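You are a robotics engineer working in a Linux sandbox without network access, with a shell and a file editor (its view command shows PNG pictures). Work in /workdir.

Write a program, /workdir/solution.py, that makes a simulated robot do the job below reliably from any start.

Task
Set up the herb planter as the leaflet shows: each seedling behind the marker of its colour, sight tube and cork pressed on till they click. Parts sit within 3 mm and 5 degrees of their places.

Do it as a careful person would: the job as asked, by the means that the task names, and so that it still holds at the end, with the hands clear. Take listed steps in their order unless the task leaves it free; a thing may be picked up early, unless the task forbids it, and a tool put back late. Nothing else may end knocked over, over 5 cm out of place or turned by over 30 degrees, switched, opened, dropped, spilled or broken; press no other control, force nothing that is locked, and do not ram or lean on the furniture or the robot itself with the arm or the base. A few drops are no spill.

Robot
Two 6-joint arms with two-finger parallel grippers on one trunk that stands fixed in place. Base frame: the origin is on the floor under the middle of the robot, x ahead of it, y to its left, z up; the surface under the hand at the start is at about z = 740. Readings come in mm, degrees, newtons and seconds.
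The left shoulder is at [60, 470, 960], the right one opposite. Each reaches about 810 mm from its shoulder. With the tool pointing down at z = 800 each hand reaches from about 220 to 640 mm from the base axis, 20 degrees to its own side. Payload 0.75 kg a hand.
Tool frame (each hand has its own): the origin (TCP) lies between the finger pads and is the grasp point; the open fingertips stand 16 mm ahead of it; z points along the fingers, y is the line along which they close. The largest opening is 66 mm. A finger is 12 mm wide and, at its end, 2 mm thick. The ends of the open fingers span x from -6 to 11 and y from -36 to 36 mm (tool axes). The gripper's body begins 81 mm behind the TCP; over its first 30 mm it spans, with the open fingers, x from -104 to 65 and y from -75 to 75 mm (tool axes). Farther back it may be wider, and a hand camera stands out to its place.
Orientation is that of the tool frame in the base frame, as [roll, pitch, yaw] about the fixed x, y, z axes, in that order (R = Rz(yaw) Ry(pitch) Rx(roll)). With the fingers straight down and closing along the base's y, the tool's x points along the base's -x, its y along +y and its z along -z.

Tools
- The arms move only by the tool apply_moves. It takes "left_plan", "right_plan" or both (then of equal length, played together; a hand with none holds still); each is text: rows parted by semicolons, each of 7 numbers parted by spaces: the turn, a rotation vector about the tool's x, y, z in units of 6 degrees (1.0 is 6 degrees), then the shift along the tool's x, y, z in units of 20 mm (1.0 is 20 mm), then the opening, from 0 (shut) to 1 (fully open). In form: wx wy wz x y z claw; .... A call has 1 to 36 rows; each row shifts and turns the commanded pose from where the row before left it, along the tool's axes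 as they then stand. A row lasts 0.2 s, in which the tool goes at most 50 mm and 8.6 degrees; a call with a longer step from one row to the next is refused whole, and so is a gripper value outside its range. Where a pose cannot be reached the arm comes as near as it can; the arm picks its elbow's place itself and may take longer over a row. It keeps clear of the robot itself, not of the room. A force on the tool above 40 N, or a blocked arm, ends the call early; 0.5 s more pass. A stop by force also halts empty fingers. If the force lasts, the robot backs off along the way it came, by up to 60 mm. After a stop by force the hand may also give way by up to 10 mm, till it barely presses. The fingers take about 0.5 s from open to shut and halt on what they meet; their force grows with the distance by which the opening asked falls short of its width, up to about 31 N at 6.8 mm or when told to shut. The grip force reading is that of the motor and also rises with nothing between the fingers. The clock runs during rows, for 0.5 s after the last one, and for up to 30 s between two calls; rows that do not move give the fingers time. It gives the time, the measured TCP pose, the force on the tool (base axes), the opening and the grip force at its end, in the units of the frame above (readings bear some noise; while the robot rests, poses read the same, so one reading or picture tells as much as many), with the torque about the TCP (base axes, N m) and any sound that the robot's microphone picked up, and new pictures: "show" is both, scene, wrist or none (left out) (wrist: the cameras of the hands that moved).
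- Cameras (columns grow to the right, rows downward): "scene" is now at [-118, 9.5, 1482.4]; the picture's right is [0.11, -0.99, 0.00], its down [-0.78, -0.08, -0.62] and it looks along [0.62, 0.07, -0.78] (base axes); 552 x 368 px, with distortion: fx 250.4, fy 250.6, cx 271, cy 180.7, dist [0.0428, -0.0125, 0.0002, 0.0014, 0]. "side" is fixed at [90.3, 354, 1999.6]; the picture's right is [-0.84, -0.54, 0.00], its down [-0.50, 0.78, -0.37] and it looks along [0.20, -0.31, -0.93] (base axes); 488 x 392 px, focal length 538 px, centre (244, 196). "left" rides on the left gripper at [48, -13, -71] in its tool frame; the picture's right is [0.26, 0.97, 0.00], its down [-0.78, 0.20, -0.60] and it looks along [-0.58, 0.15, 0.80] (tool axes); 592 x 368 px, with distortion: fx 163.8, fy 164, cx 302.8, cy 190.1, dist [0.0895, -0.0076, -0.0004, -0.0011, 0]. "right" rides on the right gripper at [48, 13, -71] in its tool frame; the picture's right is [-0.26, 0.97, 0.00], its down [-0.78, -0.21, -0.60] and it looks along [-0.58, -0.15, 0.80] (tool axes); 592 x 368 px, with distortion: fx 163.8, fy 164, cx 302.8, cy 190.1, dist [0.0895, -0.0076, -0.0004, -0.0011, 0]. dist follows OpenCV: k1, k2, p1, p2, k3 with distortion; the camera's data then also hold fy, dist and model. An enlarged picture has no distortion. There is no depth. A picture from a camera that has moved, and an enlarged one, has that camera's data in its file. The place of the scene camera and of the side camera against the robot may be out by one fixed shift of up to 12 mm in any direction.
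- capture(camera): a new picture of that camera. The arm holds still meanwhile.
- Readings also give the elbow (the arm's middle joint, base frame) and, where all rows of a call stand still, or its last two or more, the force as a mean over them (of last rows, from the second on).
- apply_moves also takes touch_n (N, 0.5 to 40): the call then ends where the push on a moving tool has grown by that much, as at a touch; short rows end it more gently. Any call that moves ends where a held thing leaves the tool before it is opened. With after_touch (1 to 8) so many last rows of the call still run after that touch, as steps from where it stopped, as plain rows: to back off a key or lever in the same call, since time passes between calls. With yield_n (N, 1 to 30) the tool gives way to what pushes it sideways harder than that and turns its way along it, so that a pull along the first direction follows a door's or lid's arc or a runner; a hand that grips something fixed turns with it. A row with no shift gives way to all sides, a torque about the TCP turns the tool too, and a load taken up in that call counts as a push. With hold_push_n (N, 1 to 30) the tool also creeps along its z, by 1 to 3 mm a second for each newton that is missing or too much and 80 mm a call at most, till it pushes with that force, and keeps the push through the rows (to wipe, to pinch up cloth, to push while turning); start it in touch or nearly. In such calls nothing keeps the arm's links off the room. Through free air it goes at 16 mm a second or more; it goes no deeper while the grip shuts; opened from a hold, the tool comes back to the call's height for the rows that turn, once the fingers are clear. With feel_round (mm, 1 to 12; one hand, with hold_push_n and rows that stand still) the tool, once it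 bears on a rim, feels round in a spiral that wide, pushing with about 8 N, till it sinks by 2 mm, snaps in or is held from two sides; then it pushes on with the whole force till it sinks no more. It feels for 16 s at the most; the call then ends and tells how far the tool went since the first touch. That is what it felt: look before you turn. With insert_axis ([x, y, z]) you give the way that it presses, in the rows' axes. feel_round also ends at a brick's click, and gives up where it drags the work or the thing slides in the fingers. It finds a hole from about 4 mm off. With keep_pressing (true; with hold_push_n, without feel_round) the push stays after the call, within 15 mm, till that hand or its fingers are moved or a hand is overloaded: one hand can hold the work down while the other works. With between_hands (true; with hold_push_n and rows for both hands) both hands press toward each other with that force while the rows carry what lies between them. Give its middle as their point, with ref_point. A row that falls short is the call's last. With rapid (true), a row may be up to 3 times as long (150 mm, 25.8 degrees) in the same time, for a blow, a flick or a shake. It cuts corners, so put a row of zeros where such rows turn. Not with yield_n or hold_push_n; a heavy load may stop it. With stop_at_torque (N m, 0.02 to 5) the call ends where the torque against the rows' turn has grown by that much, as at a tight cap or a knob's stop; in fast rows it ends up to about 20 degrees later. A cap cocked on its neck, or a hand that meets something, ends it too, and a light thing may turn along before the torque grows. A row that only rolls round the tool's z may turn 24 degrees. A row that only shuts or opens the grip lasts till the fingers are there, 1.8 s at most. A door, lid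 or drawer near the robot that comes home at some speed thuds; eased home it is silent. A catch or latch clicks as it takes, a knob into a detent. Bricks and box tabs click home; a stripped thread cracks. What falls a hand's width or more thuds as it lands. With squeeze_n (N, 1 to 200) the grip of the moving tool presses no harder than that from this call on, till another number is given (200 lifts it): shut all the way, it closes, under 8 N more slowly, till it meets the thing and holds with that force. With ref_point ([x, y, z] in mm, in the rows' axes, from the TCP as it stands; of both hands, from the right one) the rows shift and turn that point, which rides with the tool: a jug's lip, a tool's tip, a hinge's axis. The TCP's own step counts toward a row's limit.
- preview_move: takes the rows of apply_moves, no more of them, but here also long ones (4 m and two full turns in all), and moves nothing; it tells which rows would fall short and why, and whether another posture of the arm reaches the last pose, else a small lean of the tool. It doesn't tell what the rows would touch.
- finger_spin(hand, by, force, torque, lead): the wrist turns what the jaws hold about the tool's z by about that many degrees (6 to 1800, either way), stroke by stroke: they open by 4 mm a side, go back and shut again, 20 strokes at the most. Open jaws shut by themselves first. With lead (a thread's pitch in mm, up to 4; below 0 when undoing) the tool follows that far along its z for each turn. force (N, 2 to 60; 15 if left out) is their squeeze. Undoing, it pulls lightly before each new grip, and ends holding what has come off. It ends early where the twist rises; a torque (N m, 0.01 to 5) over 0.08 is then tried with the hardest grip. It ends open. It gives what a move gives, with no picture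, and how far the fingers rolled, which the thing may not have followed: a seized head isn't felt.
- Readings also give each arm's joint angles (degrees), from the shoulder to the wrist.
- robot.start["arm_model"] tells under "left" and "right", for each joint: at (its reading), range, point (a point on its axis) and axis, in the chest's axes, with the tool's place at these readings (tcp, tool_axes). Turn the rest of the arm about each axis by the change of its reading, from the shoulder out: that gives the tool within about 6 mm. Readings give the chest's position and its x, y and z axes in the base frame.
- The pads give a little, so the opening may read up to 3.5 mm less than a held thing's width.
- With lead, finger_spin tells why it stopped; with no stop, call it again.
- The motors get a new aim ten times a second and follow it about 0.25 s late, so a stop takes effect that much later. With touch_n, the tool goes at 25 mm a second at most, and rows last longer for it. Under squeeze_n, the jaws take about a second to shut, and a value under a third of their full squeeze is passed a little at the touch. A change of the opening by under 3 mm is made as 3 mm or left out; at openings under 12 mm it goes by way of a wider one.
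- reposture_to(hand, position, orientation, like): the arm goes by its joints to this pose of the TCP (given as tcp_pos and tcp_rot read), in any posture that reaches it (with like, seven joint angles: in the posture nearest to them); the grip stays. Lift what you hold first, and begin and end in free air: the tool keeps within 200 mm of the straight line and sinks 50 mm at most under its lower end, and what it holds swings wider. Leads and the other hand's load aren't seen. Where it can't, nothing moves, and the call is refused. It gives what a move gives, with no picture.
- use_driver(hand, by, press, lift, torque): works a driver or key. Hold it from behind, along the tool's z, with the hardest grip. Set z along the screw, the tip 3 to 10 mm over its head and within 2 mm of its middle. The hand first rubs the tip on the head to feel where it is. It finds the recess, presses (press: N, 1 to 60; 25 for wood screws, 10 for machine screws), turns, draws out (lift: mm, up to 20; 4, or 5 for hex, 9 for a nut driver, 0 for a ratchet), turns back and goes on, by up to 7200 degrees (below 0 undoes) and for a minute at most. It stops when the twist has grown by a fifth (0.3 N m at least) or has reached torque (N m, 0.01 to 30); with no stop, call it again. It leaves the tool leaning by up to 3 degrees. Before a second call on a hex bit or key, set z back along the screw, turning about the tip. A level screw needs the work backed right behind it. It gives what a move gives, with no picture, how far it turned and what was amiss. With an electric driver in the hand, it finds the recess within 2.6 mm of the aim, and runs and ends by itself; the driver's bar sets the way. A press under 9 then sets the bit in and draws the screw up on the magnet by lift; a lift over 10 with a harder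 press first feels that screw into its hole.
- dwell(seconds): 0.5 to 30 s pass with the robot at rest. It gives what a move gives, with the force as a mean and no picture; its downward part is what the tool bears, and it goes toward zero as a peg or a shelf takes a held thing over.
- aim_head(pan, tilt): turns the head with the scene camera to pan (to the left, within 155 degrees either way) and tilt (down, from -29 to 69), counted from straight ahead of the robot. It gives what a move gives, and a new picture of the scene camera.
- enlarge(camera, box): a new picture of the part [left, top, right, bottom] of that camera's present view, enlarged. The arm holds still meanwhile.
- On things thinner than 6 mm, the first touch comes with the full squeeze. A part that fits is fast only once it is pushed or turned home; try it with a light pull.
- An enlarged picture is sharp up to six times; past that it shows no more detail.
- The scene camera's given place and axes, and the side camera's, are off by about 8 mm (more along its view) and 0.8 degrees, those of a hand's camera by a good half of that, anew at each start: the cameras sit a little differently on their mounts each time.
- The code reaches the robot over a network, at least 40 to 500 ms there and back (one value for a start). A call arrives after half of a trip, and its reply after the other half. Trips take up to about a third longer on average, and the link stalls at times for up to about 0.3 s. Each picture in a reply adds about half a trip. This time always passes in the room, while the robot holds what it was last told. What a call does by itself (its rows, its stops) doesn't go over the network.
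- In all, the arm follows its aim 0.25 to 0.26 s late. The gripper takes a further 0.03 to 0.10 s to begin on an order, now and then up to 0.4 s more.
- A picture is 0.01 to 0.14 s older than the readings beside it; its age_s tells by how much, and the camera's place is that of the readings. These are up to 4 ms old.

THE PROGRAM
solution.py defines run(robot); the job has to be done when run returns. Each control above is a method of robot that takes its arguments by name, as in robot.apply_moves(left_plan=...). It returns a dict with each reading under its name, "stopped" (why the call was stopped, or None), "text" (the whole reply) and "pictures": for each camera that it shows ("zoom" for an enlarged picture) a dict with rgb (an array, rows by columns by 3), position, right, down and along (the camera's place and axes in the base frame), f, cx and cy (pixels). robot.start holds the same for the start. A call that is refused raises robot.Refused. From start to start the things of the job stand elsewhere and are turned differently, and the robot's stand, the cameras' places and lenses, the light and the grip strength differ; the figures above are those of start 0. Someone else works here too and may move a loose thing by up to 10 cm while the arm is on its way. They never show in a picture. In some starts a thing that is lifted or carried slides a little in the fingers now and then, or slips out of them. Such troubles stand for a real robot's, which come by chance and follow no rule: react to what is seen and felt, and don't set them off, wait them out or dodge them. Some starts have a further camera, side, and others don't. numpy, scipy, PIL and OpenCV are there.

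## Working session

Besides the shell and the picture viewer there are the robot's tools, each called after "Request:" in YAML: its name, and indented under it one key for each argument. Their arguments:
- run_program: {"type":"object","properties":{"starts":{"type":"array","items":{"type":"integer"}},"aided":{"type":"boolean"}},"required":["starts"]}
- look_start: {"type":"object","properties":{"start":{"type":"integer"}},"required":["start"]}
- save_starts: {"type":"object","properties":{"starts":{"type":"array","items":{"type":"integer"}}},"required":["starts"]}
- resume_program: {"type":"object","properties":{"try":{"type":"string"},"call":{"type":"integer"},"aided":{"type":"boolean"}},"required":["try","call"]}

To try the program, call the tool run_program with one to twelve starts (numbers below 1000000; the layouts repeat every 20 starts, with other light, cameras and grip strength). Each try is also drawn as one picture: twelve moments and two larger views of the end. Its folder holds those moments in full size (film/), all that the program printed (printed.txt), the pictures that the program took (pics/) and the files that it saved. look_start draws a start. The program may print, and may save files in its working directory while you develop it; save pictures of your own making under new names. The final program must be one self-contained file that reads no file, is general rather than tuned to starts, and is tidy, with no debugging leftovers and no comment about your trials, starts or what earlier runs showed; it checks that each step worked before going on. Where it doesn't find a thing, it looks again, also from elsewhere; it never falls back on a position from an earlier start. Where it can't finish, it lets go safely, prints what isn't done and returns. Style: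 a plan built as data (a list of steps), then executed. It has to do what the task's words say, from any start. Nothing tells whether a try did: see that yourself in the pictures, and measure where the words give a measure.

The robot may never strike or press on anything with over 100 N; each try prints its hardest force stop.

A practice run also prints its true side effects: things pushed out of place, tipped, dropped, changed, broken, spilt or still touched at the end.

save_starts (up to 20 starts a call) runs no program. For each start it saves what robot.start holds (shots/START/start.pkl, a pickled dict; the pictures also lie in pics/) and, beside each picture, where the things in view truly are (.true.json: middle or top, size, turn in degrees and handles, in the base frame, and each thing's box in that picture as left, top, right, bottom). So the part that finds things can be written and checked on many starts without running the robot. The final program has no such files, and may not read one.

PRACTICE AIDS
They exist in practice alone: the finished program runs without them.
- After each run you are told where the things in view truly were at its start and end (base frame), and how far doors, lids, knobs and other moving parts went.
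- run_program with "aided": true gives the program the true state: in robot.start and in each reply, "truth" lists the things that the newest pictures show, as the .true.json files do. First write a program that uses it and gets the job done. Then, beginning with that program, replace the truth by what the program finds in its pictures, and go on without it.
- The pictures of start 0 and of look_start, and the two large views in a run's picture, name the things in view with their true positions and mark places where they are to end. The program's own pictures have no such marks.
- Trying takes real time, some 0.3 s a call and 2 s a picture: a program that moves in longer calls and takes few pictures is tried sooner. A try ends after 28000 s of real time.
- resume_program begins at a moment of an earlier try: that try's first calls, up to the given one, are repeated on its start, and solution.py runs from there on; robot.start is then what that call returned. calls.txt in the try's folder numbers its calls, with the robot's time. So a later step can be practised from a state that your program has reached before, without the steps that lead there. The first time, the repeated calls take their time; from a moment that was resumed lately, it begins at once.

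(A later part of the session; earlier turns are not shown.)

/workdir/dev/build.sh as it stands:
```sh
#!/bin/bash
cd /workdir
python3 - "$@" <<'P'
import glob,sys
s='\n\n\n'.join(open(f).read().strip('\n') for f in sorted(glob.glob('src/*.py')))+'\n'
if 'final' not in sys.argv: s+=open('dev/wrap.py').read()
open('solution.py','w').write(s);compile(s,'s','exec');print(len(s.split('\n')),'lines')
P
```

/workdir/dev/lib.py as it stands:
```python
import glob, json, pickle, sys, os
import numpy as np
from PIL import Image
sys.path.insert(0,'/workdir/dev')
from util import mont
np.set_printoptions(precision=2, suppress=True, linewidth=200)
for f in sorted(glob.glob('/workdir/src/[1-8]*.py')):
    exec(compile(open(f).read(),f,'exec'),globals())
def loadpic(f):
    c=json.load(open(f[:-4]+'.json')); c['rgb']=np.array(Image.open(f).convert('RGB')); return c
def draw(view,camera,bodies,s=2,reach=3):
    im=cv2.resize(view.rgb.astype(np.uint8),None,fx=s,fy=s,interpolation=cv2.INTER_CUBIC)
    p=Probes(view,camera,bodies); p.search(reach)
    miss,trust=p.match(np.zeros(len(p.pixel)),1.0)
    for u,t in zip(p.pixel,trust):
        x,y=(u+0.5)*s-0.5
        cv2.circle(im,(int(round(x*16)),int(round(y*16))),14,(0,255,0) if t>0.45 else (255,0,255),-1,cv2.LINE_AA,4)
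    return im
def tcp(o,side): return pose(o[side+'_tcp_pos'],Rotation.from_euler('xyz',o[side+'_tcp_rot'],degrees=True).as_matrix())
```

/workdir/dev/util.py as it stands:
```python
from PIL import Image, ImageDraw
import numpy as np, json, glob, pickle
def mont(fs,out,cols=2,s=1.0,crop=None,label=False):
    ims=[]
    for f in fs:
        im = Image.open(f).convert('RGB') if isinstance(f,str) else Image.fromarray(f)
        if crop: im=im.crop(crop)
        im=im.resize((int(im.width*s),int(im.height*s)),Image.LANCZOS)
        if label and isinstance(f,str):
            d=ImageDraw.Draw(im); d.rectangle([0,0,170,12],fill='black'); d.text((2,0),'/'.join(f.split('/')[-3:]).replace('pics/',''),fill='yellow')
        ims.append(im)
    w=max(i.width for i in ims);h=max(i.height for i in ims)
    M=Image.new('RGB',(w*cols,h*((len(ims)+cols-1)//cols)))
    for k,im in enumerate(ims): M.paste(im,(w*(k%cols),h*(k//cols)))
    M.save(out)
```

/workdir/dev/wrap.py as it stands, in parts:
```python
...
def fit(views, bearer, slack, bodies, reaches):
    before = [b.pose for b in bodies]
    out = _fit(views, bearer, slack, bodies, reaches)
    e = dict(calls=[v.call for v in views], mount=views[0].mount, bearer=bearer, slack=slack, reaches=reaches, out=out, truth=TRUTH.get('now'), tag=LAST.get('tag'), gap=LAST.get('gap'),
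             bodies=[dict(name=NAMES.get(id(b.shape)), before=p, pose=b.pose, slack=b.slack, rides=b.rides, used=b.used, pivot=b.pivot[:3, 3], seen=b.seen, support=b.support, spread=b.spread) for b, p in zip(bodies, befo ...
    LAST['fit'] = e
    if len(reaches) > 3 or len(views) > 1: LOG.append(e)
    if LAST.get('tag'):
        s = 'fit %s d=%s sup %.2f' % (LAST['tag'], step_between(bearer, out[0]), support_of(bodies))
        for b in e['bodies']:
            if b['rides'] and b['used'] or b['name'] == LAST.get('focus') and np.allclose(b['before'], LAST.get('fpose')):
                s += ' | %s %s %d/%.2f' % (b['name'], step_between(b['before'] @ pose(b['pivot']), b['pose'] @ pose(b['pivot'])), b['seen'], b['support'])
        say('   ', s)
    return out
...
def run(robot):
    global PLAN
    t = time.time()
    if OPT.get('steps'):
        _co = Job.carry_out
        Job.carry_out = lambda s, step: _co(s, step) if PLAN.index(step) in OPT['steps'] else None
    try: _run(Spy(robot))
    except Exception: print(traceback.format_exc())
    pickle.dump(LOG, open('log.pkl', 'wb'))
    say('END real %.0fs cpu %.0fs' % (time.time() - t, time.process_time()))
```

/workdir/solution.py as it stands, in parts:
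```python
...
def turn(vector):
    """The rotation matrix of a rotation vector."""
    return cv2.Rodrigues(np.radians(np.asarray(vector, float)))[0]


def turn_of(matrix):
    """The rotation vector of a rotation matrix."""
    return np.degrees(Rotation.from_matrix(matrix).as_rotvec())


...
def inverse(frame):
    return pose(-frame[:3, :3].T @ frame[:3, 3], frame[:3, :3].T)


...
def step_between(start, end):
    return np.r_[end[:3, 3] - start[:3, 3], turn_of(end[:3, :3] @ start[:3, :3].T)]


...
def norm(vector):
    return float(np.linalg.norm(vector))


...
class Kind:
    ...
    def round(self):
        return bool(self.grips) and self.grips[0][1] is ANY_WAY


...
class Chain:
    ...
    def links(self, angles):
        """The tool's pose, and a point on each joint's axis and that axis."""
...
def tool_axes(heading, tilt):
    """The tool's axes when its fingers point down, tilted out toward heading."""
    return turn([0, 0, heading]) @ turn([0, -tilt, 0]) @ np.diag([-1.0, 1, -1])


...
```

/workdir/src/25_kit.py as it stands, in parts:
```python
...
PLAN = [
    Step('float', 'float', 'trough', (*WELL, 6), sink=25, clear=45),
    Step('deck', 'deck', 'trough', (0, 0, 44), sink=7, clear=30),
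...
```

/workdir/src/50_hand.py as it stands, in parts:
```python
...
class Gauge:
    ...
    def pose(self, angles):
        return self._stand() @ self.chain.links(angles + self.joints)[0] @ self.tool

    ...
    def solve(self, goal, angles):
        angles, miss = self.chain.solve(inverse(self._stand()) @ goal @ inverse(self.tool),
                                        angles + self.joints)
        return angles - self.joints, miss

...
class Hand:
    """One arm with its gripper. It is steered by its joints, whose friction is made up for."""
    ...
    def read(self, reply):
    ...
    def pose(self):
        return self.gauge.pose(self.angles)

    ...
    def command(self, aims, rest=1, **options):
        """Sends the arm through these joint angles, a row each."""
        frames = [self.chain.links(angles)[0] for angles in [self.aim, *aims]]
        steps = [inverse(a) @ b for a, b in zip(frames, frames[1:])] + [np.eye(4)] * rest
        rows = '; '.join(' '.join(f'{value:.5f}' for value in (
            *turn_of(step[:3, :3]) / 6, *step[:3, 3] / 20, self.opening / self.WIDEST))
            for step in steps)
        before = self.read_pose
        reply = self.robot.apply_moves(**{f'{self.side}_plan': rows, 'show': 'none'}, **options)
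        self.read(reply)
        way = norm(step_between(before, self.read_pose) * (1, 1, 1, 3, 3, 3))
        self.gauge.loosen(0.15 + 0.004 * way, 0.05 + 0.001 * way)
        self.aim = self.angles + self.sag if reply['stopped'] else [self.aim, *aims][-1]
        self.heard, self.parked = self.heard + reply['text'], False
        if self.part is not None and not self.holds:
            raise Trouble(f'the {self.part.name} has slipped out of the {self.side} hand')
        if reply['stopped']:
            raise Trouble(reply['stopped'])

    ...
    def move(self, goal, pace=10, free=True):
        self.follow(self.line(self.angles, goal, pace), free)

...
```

```bash
cd /workdir && python3 - <<'E'
p='src/50_hand.py';s=open(p).read()
a=s.index("        frames = [self.chain.links(angles)[0] for angles in [self.aim, *aims]]");b=s.index("        before = self.read_pose")
s=s[:a]+'''        sent, steps = self.chain.links(self.aim)[0], []
        for angles in aims:
            step = inverse(sent) @ self.chain.links(angles)[0]
            spin, shift = turn_of(step[:3, :3]).round(2), step[:3, 3].round(1)
            sent = sent @ pose(shift, turn(spin))
            steps.append((*spin / 6, *shift / 20))
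        rows = '; '.join(' '.join(f'{value:.5f}' for value in (*step, self.opening / self.WIDEST))
                         for step in steps + [np.zeros(6)] * rest)
'''+s[b:]
s=s.replace("self.aim = self.angles + self.sag if reply['stopped'] else [self.aim, *aims][-1]","self.aim = self.angles + self.sag if reply['stopped'] else \\\n            self.chain.solve(sent, [self.aim, *aims][-1])[0]")
open(p,'w').write(s)
E
cat > dev/exp6.py <<'E'
import pickle
def run(robot):
    H=Hand(robot,'left');G=Hand(robot,'right')
    G.move(G.home,35)
    P=np.array([440,80,900]);yaw=np.degrees(np.arctan2(P[1]-470,P[0]-60));g=pose(P,tool_axes(yaw,28))
    log=[]
    H.move(g,30);H.move(g);a0=H.angles
    def fine(a,b,mm):
        n=int(norm(step_between(H.chain.links(a)[0],H.chain.links(b)[0])*(1,1,1,3,3,3))/mm)+1
        return [a+(b-a)*s for s in np.linspace(0,1,n+1)[1:]]
    for mode in range(5):
        for k in range(22):
            if mode==0: H.command([a0-1,a0-2.5,a0-2.5,a0-1,a0],2)
            if mode==1: H.command([a0-1,a0-2.5,a0-2.5,a0-1,a0-.4]+fine(a0-.4,a0,1.5),2)
            if mode==2: H.command([a0-1,a0-2.5,a0-2.5,a0-1,a0-.4],1);H.command(fine(a0-.4,a0,1.5),2)
            if mode==3: H.command([a0-1,a0-2.5,a0-2.5,a0-1,a0-.4],1);H.command([a0],2)
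            if mode==4: H.command([a0-1,a0-2.5,a0-2.5,a0-1,a0-.4],1);H.command([a0-.12],1);H.command([a0],2)
            log.append((mode,k,H.chain.links(a0)[0],H.read_pose,a0,H.angles))
    pickle.dump(log,open('stairs.pkl','wb'))
E
cat src/[1-5]*.py dev/exp6.py > solution.py; cat > dev/t17.py <<'E'
from lib import *
L=pickle.load(open(sorted(glob.glob('../runs/*/stairs.pkl'))[-1],'rb'))
for key in dict.fromkeys(o[0] for o in L):
    O=[o for o in L if o[0]==key];E=np.array([step_between(o[2],o[3]) for o in O]);Q=np.array([o[4]-o[5] for o in O])
    print(key,E.mean(0),E.std(0),np.diff(E,axis=0).std(0)/2**.5,Q.mean(0))
E
```

```text
(no output)
```

Request:
run_program:
  starts: [0]
  aided: true

```text
start 0: the program ran to its end; ended at 378 s after 201 calls; force stops 0; side effects: none; picture: runs/016_start0/film.png
truly, at the start (base frame, mm): level float middle [390.0, 195.0, 785.0], turned -90.0 degrees; bamboo deck middle [394.0, -5.0, 763.0], turned -90.0 degrees; slotted plant pot middle [305.0, 190.0, 771.0], turned -90.0 degrees; basil seedling middle [305.0, -123.0, 790.0], turned -90.0 degrees; basil marker middle [530.0, -210.0, 779.0], turned -90.0 degrees; slotted plant pot middle [305.0, 107.0, 771.0], turned -90.0 degrees; chives seedling middle [305.0, -193.0, 797.0], turned -90.0 degrees; chives marker middle [390.0, -210.0, 779.0], turned -90.0 degrees; slotted plant pot middle [305.0, 24.0, 771.0], turned -90.0 degrees; parsley seedling middle [305.0, -53.0, 787.0], turned -90.0 degrees; parsley marker middle [460.0, -210.0, 779.0], turned -90.0 degrees; clear sight tube middle [535.0, 195.0, 774.0], turned -90.0 degrees; cork stopper middle [465.0, 197.0, 765.0], turned -90.0 degrees; potting board middle [430.0,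 -5.0, 754.0], turned -90.0 degrees; blue planter trough middle [503.0, -5.0, 777.0], turned -90.0 degrees; knurled gland nut middle [333.0, -325.0, 747.0], turned -90.0 degrees
truly, at the end (base frame, mm): level float middle [390.0, 195.0, 785.0], turned -90.0 degrees; bamboo deck middle [394.0, -5.0, 763.0], turned -90.0 degrees; slotted plant pot middle [305.0, 190.0, 771.0], turned -90.0 degrees; basil seedling middle [305.0, -123.0, 790.0], turned -90.0 degrees; basil marker middle [530.0, -210.0, 779.0], turned -90.0 degrees; slotted plant pot middle [305.0, 107.0, 771.0], turned -90.0 degrees; chives seedling middle [305.0, -193.0, 797.0], turned -90.0 degrees; chives marker middle [390.0, -210.0, 779.0], turned -90.0 degrees; slotted plant pot middle [305.0, 24.0, 771.0], turned -90.0 degrees; parsley seedling middle [305.0, -53.0, 787.0], turned -90.0 degrees; parsley marker middle [460.0, -210.0, 779.0], turned -90.0 degrees; clear sight tube middle [535.0, 195.0, 774.0], turned -90.0 degrees; cork stopper middle [465.0, 197.0, 765.0], turned -90.0 degrees; blue planter trough middle [503.0, -5.0, 777.0], turned -90.0 degrees; potting board middle [430.0, -5.0, 754.0], turned -90.0 degrees; knurled gland nut middle [333.0, -325.0, 747.0], turned -90.0 degrees
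```

```bash
cd /workdir/dev && python3 t17.py
```

```text
0 [ 1.65 -1.05  6.   -0.47 -0.59 -0.12] [1.2  1.04 1.07 0.13 0.19 0.16] [1.06 0.98 0.83 0.13 0.19 0.15] [0.05 0.46 0.25 0.01 0.05 0.19]
1 [ 1.32 -0.07  5.27 -0.44 -0.4   0.  ] [0.53 0.67 0.85 0.19 0.19 0.14] [0.63 0.68 0.87 0.21 0.22 0.14] [ 0.12  0.5   0.08 -0.13  0.02  0.2 ]
2 [ 1.39  0.05  4.87 -0.39 -0.36  0.02] [0.68 0.72 1.26 0.21 0.2  0.15] [0.51 0.69 1.07 0.15 0.15 0.16] [ 0.13  0.44  0.11 -0.11 -0.02  0.18]
3 [ 2.02 -0.62  6.21 -0.57 -0.5   0.02] [0.69 0.9  0.87 0.1  0.13 0.1 ] [0.68 0.97 0.8  0.12 0.12 0.09] [ 0.14  0.48  0.24 -0.15  0.03  0.2 ]
4 [ 1.6  -0.56  5.65 -0.5  -0.4   0.  ] [0.76 0.83 0.83 0.14 0.11 0.14] [0.75 0.76 1.   0.15 0.12 0.16] [ 0.12  0.45  0.22 -0.18 -0.03  0.22]
```

```bash
cd /workdir && sed -i "s/(\*WELL, 6), sink=25, clear=45/(*WELL, 7), sink=24, clear=44/" src/25_kit.py && sed -i "s/if b\['rides'\] and b\['used'\] or b\['name'\] == LAST.get('focus') and/if b['rides'] and b['used'] or b['name'] and b['name'] == LAST.get('focus') and/" dev/wrap.py && sed -i "s/^    say('END real/    print('.\\\\n' * 400)\n    say('END real/" dev/wrap.py && echo '{}' > dev/opt.json && dev/build.sh
```

```text
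1594 lines
```

Request:
run_program:
  starts: [0,1,3]
  aided: true

```text
start 0: the program ran to its end; ended at 302 s after 192 calls; force stops 0; side effects: planter bung is still touched; picture: runs/017_start0/film.png
truly, at the start (base frame, mm): level float middle [390.0, 195.0, 785.0], turned -90.0 degrees; bamboo deck middle [394.0, -5.0, 763.0], turned -90.0 degrees; slotted plant pot middle [305.0, 190.0, 771.0], turned -90.0 degrees; basil seedling middle [305.0, -123.0, 790.0], turned -90.0 degrees; basil marker middle [530.0, -210.0, 779.0], turned -90.0 degrees; slotted plant pot middle [305.0, 107.0, 771.0], turned -90.0 degrees; chives seedling middle [305.0, -193.0, 797.0], turned -90.0 degrees; chives marker middle [390.0, -210.0, 779.0], turned -90.0 degrees; slotted plant pot middle [305.0, 24.0, 771.0], turned -90.0 degrees; parsley seedling middle [305.0, -53.0, 787.0], turned -90.0 degrees; parsley marker middle [460.0, -210.0, 779.0], turned -90.0 degrees; clear sight tube middle [535.0, 195.0, 774.0], turned -90.0 degrees; cork stopper middle [465.0, 197.0, 765.0], turned -90.0 degrees; potting board middle [430.0, -5.0, 754.0], turned -90.0 degrees; blue planter trough middle [503.0, -5.0, 777.0], turned -90.0 degrees; knurled gland nut middle [333.0, -325.0, 747.0], turned -90.0 degrees
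truly, at the end (base frame, mm): level float middle [509.0, 119.0, 792.0], turned -90.0 degrees; bamboo deck middle [510.0, -4.0, 807.0], turned -90.0 degrees; slotted plant pot middle [305.0, 190.0, 771.0], turned -90.0 degrees; basil seedling middle [305.0, -123.0, 790.0], turned -90.0 degrees; basil marker middle [530.0, -210.0, 779.0], turned -90.0 degrees; slotted plant pot middle [305.0, 107.0, 771.0], turned -90.0 degrees; chives seedling middle [305.0, -193.0, 797.0], turned -90.0 degrees; chives marker middle [390.0, -210.0, 779.0], turned -90.0 degrees; slotted plant pot middle [305.0, 24.0, 771.0], turned -90.0 degrees; parsley seedling middle [305.0, -53.0, 787.0], turned -90.0 degrees; parsley marker middle [460.0, -210.0, 779.0], turned -90.0 degrees; clear sight tube middle [509.0, 119.0, 835.0], turned -89.0 degrees; cork stopper middle [511.0, -126.0, 819.0], turned -88.0 degrees; blue planter trough middle [503.0, -5.0, 777.0], turned -90.0 degrees; potting board middle [430.0, -5.0, 754.0], turned -90.0 degrees; gauze strainer middle [534.0, -322.0, 768.0], turned -90.0 degrees
       settle 6 [ 1.1  0.1 -6.5] [ 0.2 -0.1 -0.1]
#189     fit right d=[-0.6  0.   0.   0.   0.   0.1] sup 0.94 | deck [ 0.4  0.5  0.1 -0.   0.1  0.2] 375/0.91 | cork [-0.5 -0.  -0.2 -0.1  0.6  0.2] 12/0.42
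#189       off seat [ 0.7  0.6  7.4  0.2  0.1 -0.4] gap 30.5 F [-7.9 -6.2 18.2]
#192     fit right d=[ 0.5  0.3  0.1 -0.1  0.1 -0. ] sup 0.92 | deck [-0.1  0.3  0.   0.1 -0.  -0. ] 383/0.90 | cork [ 0.  -0.1 -0.1 -0.  -0.6 -0.1] 26/0.35
#192     fit right d=[ 0.6  0.3 -0.1 -0.1  0.1  0. ] sup 0.92 | deck [ 0.   0.2 -0.   0.2  0.   0. ] 385/0.88 | cork [-0.5 -0.2 -0.4  0.1  6.4 -0.5] 21/0.38
#192       off seat [-0.3  0.4  8.9 -0.1  0.2 -0. ] gap 30.5 F [ 1.8  1.4 -1.6]
Traceback (most recent call last):
  File "solution.py", line 1589, in run
    try: _run(Spy(robot))
         ~~~~^^^^^^^^^^^^
  File "solution.py", line 1514, in run
    job.carry_out(step)
    ~~~~~~~~~~~~~^^^^^^
  File "solution.py", line 1505, in carry_out
    self.put(leg)
    ~~~~~~~~^^^^^
  File "solution.py", line 1559, in g
    try: return f(s, *a, **k)
                ~^^^^^^^^^^^^
  File "solution.py", line 1482, in put
    look()
    ~~~~^^
  File "solution.py", line 1474, in look
    self.look(hand, base, bench.seat(step)[:3, 3] + step.sink * UP)
    ~~~~~~~~~^^^^^^^^^^^^^^^^^^^^^^^^^^^^^^^^^^^^^^^^^^^^^^^^^^^^^^
  File "solution.py", line 1559, in g
    try: return f(s, *a, **k)
                ~^^^^^^^^^^^^
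  File "solution.py", line 1425, in look
    raise Trouble(f'the {hand.side} camera does not show '
<run_path>.Trouble: the right camera does not show the cork where it was

.
.
.
.
.
.
.
.
.
.
.
.
.
.
.
.
.
.
.
.
.
.
.
.
.
.
.
.
.
.
.
.
.
.
.
.
.
.
.
.
.
.
.
.
.
.
.
.
.
.
.
.
.
.
.
.
.
.
.
.
.
.
.
.
.
.
.
.
.
.
.
.
.
.
.
.
.
.
.
.
.
.
.
.
.
.
.
.
.
.
.
.
.
.
.
.
.
.
.
.
.
.
.
.
.
.
.
.
.
.
.
.
.
.
.
.
.
.
.
.
.
.
.
.
.
.
.
.
.
.
.
.
.
.
.
.
.
.
.
.
.
.
.
.
.
.
.
.
.
.
.
.
.
.
.
.
.
.
.
.
.
.
.
.
.
.
.
.
.
.
.
.
.
.
.
.
.
.
.
.
.
.
.
.
.
.
.
.
.
.
.
.
.
.
.
.
.
.
.
.
.
.
.
.
.
.
.
.
.
.
.
.
.
.
.
.
.
.
.
.
.
.
.
.
.
.
.
.
.
.
.
.
.
.
.
.
.
.
.
.
.
.
.
.
.
.
.
.
.
.
.
.
.
.
.
.
.
.
.
.
.
.
.
.
.
.
.
.
.
.
.
.
.
.
.
.
.
.
.
.
.
.
.
.
.
.
.
.
.
.
.
.
.
.
.
.
.
.
.
.
.
.
.
.
.
.
.
.
.
.
.
.
.
.
.
.
.
.
.
.
.
.
.
.
.
.
.
.
.
.
.
.
.
.
.
.
.
.
.
.
.
.
.
.
.
.
.
.
.
.
.
.
.
.
.
.
.
.
.
.
.
.
.
.
.
.
.
.
.
.
.
.
.
.
.
.
.
.
.
.
.
.
.
.
.
.
.
.
.
.
.
.
.
.
.
.
.
.
.
.

#192 END real 390s cpu 80s

start 1: the program ran to its end; ended at 133 s after 80 calls; force stops 0; side effects: planter deck is still touched; picture: runs/017_start1/film.png
truly, at the start (base frame, mm): level float middle [390.0, 195.0, 785.0], turned -90.0 degrees; bamboo deck middle [394.0, -5.0, 763.0], turned -90.0 degrees; slotted plant pot middle [305.0, 190.0, 771.0], turned -90.0 degrees; basil seedling middle [305.0, -123.0, 790.0], turned -90.0 degrees; basil marker middle [530.0, -210.0, 779.0], turned -90.0 degrees; slotted plant pot middle [305.0, 107.0, 771.0], turned -90.0 degrees; chives seedling middle [305.0, -193.0, 797.0], turned -90.0 degrees; chives marker middle [390.0, -210.0, 779.0], turned -90.0 degrees; slotted plant pot middle [305.0, 24.0, 771.0], turned -90.0 degrees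; parsley seedling middle [305.0, -53.0, 787.0], turned -90.0 degrees; parsley marker middle [460.0, -210.0, 779.0], turned -90.0 degrees; clear sight tube middle [535.0, 195.0, 774.0], turned -90.0 degrees; cork stopper middle [465.0, 197.0, 765.0], turned -90.0 degrees; potting board middle [430.0, -5.0, 754.0], turned -90.0 degrees; blue planter trough middle [503.0, -5.0, 777.0], turned -90.0 degrees; knurled gland nut middle [402.0, -325.0, 747.0], turned -90.0 degrees
truly, at the end (base frame, mm): level float middle [509.0, 115.0, 793.0], turned -95.0 degrees; bamboo deck middle [506.0, -10.0, 814.0], turned -90.0 degrees; slotted plant pot middle [305.0, 190.0, 771.0], turned -90.0 degrees; basil seedling middle [305.0, -123.0, 790.0], turned -90.0 degrees; basil marker middle [530.0, -210.0, 779.0], turned -90.0 degrees; slotted plant pot middle [305.0, 107.0, 771.0], turned -90.0 degrees; chives seedling middle [305.0, -193.0, 797.0], turned -90.0 degrees; chives marker middle [390.0, -210.0, 779.0], turned -90.0 degrees; slotted plant pot middle [305.0, 24.0, 771.0], turned -90.0 degrees; parsley seedling middle [305.0, -53.0, 787.0], turned -90.0 degrees; parsley marker middle [460.0, -210.0, 779.0], turned -90.0 degrees; clear sight tube middle [535.0, 195.0, 774.0], turned -90.0 degrees; cork stopper middle [465.0, 197.0, 765.0], turned -90.0 degrees; blue planter trough middle [503.0, -5.0, 777.0], turned -90.0 degrees; potting board middle [430.0, -5.0, 754.0], turned -90.0 degrees; planter leaflet middle [722.0, 32.0, 873.0], turned -91.0 degrees
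up 0.89 | trough [ 0.2  1.   0.   0.   0.  -0.1] 156/0.81 | deck [ 0.1 -0.1  0.7  0.5  0.7  0.1] 807/0.93
#71       off seat [ 4.1 -1.4 14.8 -0.4  0.5  0.1] gap 28.5 F [0.9 0.1 0.7]
#77       settle 6 [-1.1 -4.4 -0.8] [0.1 0.  0.4]
#80     fit left d=[-1.   2.1 -0.8 -1.   0.3 -0.3] sup 0.85 | trough [ 0.3 -1.2 -0.  -0.  -0.   0.1] 76/0.26 | deck [-0.1 -0.1 -0.1 -1.   0.4  0.3] 1009/0.90
#80     fit left d=[ 1.7 -5.2 -0.9 -1.9 -0.3 -1.9] sup 0.86 | trough [-0.   0.  -0.  -0.   0.   0.1] 61/0.34 | deck [-0.1 -0.1 -0.  -1.   0.5  0.3] 1000/0.91
#80       off seat [ 0.6 -5.8  9.4 -0.4 -0.5  0.2] gap 28.9 F [-2.4  1.3 11. ]
Traceback (most recent call last):
  File "solution.py", line 1589, in run
    try: _run(Spy(robot))
         ~~~~^^^^^^^^^^^^
  File "solution.py", line 1514, in run
    job.carry_out(step)
    ~~~~~~~~~~~~~^^^^^^
  File "solution.py", line 1505, in carry_out
    self.put(leg)
    ~~~~~~~~^^^^^
  File "solution.py", line 1559, in g
    try: return f(s, *a, **k)
                ~^^^^^^^^^^^^
  File "solution.py", line 1485, in put
    if look()[2, 3] < min(step.sink - 2, 6) or not step.sink:
       ~~~~^^
  File "solution.py", line 1474, in look
    self.look(hand, base, bench.seat(step)[:3, 3] + step.sink * UP)
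    ~~~~~~~~~^^^^^^^^^^^^^^^^^^^^^^^^^^^^^^^^^^^^^^^^^^^^^^^^^^^^^^
  File "solution.py", line 1559, in g
    try: return f(s, *a, **k)
                ~^^^^^^^^^^^^
  File "solution.py", line 1425, in look
    raise Trouble(f'the {hand.side} camera does not show '
<run_path>.Trouble: the left camera does not show the trough where it was

.
.
.
.
.
.
.
.
.
.
.
.
.
.
.
.
.
.
.
.
.
.
.
.
.
.
.
.
.
.
.
.
.
.
.
.
.
.
.
.
.
.
.
.
.
.
.
.
.
.
.
.
.
.
.
.
.
.
.
.
.
.
.
.
.
.
.
.
.
.
.
.
.
.
.
.
.
.
.
.
.
.
.
.
.
.
.
.
.
.
.
.
.
.
.
.
.
.
.
.
.
.
.
.
.
.
.
.
.
.
.
.
.
.
.
.
.
.
.
.
.
.
.
.
.
.
.
.
.
.
.
.
.
.
.
.
.
.
.
.
.
.
.
.
.
.
.
.
.
.
.
.
.
.
.
.
.
.
.
.
.
.
.
.
.
.
.
.
.
.
.
.
.
.
.
.
.
.
.
.
.
.
.
.
.
.
.
.
.
.
.
.
.
.
.
.
.
.
.
.
.
.
.
.
.
.
.
.
.
.
.
.
.
.
.
.
.
.
.
.
.
.
.
.
.
.
.
.
.
.
.
.
.
.
.
.
.
.
.
.
.
.
.
.
.
.
.
.
.
.
.
.
.
.
.
.
.
.
.
.
.
.
.
.
.
.
.
.
.
.
.
.
.
.
.
.
.
.
.
.
.
.
.
.
.
.
.
.
.
.
.
.
.
.
.
.
.
.
.
.
.
.
.
.
.
.
.
.
.
.
.
.
.
.
.
.
.
.
.
.
.
.
.
.
.
.
.
.
.
.
.
.
.
.
.
.
.
.
.
.
.
.
.
.
.
.
.
.
.
.
.
.
.
.
.
.
.
.
.
.
.
.
.
.
.
.
.
.
.
.
.
.
.
.
.
.
.
.
.
.
.
.
.
.
.
.
.
.
.
.
.
.
.
.
.
.
.
.
.
.

#80 END real 173s cpu 37s

start 3: the program ran to its end; ended at 114 s after 62 calls; force stops 0; side effects: none; picture: runs/017_start3/film.png
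truly, at the start (base frame, mm): level float middle [390.0, 145.0, 785.0], turned -90.0 degrees; bamboo deck middle [394.0, -55.0, 763.0], turned -90.0 degrees; slotted plant pot middle [305.0, 140.0, 771.0], turned -90.0 degrees; basil seedling middle [305.0, -173.0, 790.0], turned -90.0 degrees; basil marker middle [530.0, -260.0, 779.0], turned -90.0 degrees; slotted plant pot middle [305.0, 57.0, 771.0], turned -90.0 degrees; chives seedling middle [305.0, -243.0, 797.0], turned -90.0 degrees; chives marker middle [390.0, -260.0, 779.0], turned -90.0 degrees; slotted plant pot middle [305.0, -26.0, 771.0], turned -90.0 degrees; parsley seedling middle [305.0, -103.0, 787.0], turned -90.0 degrees; parsley marker middle [460.0, -260.0, 779.0], turned -90.0 degrees; clear sight tube middle [535.0, 145.0, 774.0], turned -90.0 degrees; cork stopper middle [465.0, 147.0, 765.0], turned -90.0 degrees; potting board middle [430.0, -55.0, 754.0], turned -90.0 degrees; knurled gland nut middle [333.0, -375.0, 747.0], turned -90.0 degrees; knurled gland nut middle [402.0, -375.0, 747.0], turned -90.0 degrees
truly, at the end (base frame, mm): level float middle [510.0, 68.0, 792.0], turned -88.0 degrees; bamboo deck middle [394.0, -55.0, 763.0], turned -90.0 degrees; slotted plant pot middle [305.0, 140.0, 771.0], turned -90.0 degrees; basil seedling middle [305.0, -173.0, 790.0], turned -90.0 degrees; basil marker middle [530.0, -260.0, 779.0], turned -90.0 degrees; slotted plant pot middle [305.0, 57.0, 771.0], turned -90.0 degrees; chives seedling middle [305.0, -243.0, 797.0], turned -90.0 degrees; chives marker middle [390.0, -260.0, 779.0], turned -90.0 degrees; slotted plant pot middle [305.0, -26.0, 771.0], turned -90.0 degrees; parsley seedling middle [305.0, -103.0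, 787.0], turned -90.0 degrees; parsley marker middle [460.0, -260.0, 779.0], turned -90.0 degrees; clear sight tube middle [535.0, 145.0, 774.0], turned -90.0 degrees; cork stopper middle [465.0, 147.0, 765.0], turned -90.0 degrees; potting board middle [430.0, -55.0, 754.0], turned -90.0 degrees; blue planter trough middle [503.0, -55.0, 777.0], turned -90.0 degrees; knurled gland nut middle [402.0, -375.0, 747.0], turned -90.0 degrees

#36     fit left d=[-0.3 -0.3 -0.2 -0.  -0.  -0.1] sup 0.91 | trough [-0.1 -0.1  0.   0.   0.  -0. ] 1228/0.96 | float [ 0.4 -0.1 -0.2 -0.1 -0.7  0.1] 192/0.96
#36       off seat [-0.9  1.8 26.1 -0.2 -0.  -0.2] gap 6.8 F [-1.3  0.5  1.5]
#39       settle 3 [-0.5 -0.1  0.9] [ 0.   0.1 -0.1]
#42     fit left d=[ 0.   0.8  0.2 -0.1 -0.1  0. ] sup 0.87 | trough [ 0.1  0.3  0.  -0.   0.   0. ] 1160/0.95 | float [ 0.3 -0.2 -0.1  0.1 -0.2 -0.2] 120/0.93
#42       off seat [-1.  -0.6  0.9 -0.6  0.  -0.1] gap 7.2 F [ 1.  -0.8  3.5]
#47     fit left d=[-0.1 -0.5  0.4  0.1 -0.   0. ] sup 0.91 | float [-1.4  0.8 -0.1 -0.9 -2.2  0. ] 167/0.94
#47       off seat [-1.9 -0.2  4.  -1.4 -2.2 -0.3] gap 15.1 F [ 0.3 -0.9 -2.8]
#47 FETCH deck [392.5 -49.6 752. ] -> deck right cost 1.3 h-0 t10 y-35 t 88.4
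#50     fit right d=[-1.7  0.2 -0.3  0.2 -0.2 -0.3] sup 0.92 | deck [-0.3  0.2  0.  -0.  -0.   0. ] 594/0.91
#54       settle 4 [0.5 1.3 0.6] [ 0.3 -0.1  0.1]
#57     fit right d=[-0.5  0.7  0.2  0.1  0.  -0. ] sup 0.89 | deck [ 0.3  0.3  0.  -0.  -0.  -0.2] 1265/0.90
#59       settle 2 [ 0.7  0.3 -0.1] [-0.   0.1 -0.2]
Traceback (most recent call last):
  File "solution.py", line 1589, in run
    try: _run(Spy(robot))
         ~~~~^^^^^^^^^^^^
  File "solution.py", line 1514, in run
    job.carry_out(step)
    ~~~~~~~~~~~~~^^^^^^
  File "solution.py", line 1504, in carry_out
    self.fetch(leg)
    ~~~~~~~~~~^^^^^
  File "solution.py", line 1559, in g
    try: return f(s, *a, **k)
                ~^^^^^^^^^^^^
  File "solution.py", line 1456, in fetch
    raise Trouble(f'the grip on the {part.name} has missed')
<run_path>.Trouble: the grip on the deck has missed

.
.
.
.
.
.
.
.
.
.
.
.
.
.
.
.
.
.
.
.
.
.
.
.
.
.
.
.
.
.
.
.
.
.
.
.
.
.
.
.
.
.
.
.
.
.
.
.
.
.
.
.
.
.
.
.
.
.
.
.
.
.
.
.
.
.
.
.
.
.
.
.
.
.
.
.
.
.
.
.
.
.
.
.
.
.
.
.
.
.
.
.
.
.
.
.
.
.
.
.
.
.
.
.
.
.
.
.
.
.
.
.
.
.
.
.
.
.
.
.
.
.
.
.
.
.
.
.
.
.
.
.
.
.
.
.
.
.
.
.
.
.
.
.
.
.
.
.
.
.
.
.
.
.
.
.
.
.
.
.
.
.
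.
.
.
.
.
.
.
.
.
.
.
.
.
.
.
.
.
.
.
.
.
.
.
.
.
.
.
.
.
.
.
.
.
.
.
.
.
.
.
.
.
.
.
.
.
.
.
.
.
.
.
.
.
.
.
.
.
.
.
.
.
.
.
.
.
.
.
.
.
.
.
.
.
.
.
.
.
.
.
.
.
.
.
.
.
.
.
.
.
.
.
.
.
.
.
.
.
.
.
.
.
.
.
.
.
.
.
.
.
.
.
.
.
.
.
.
.
.
.
.
.
.
.
.
.
.
.
.
.
.
.
.
.
.
.
.
.
.
.
.
.
.
.
.
.
.
.
.
.
.
.
.
.
.
.
.
.
.
.
.
.
.
.
.
.
.
.
.
.
.
.
.
.
.
.
.
.
.
.
.
.
.
.
.
.
.
.
.
.
.
.
.
.
.
.
.
.
.
.
.
.
.
.
.
.
.
.
.
.
.
.
.
.
.
.
.
.
.
.
.
.
.
.
.
.
.
.
.
.
.
.
.
.
.
.
.
.
.

#62 END real 139s cpu 34s
```

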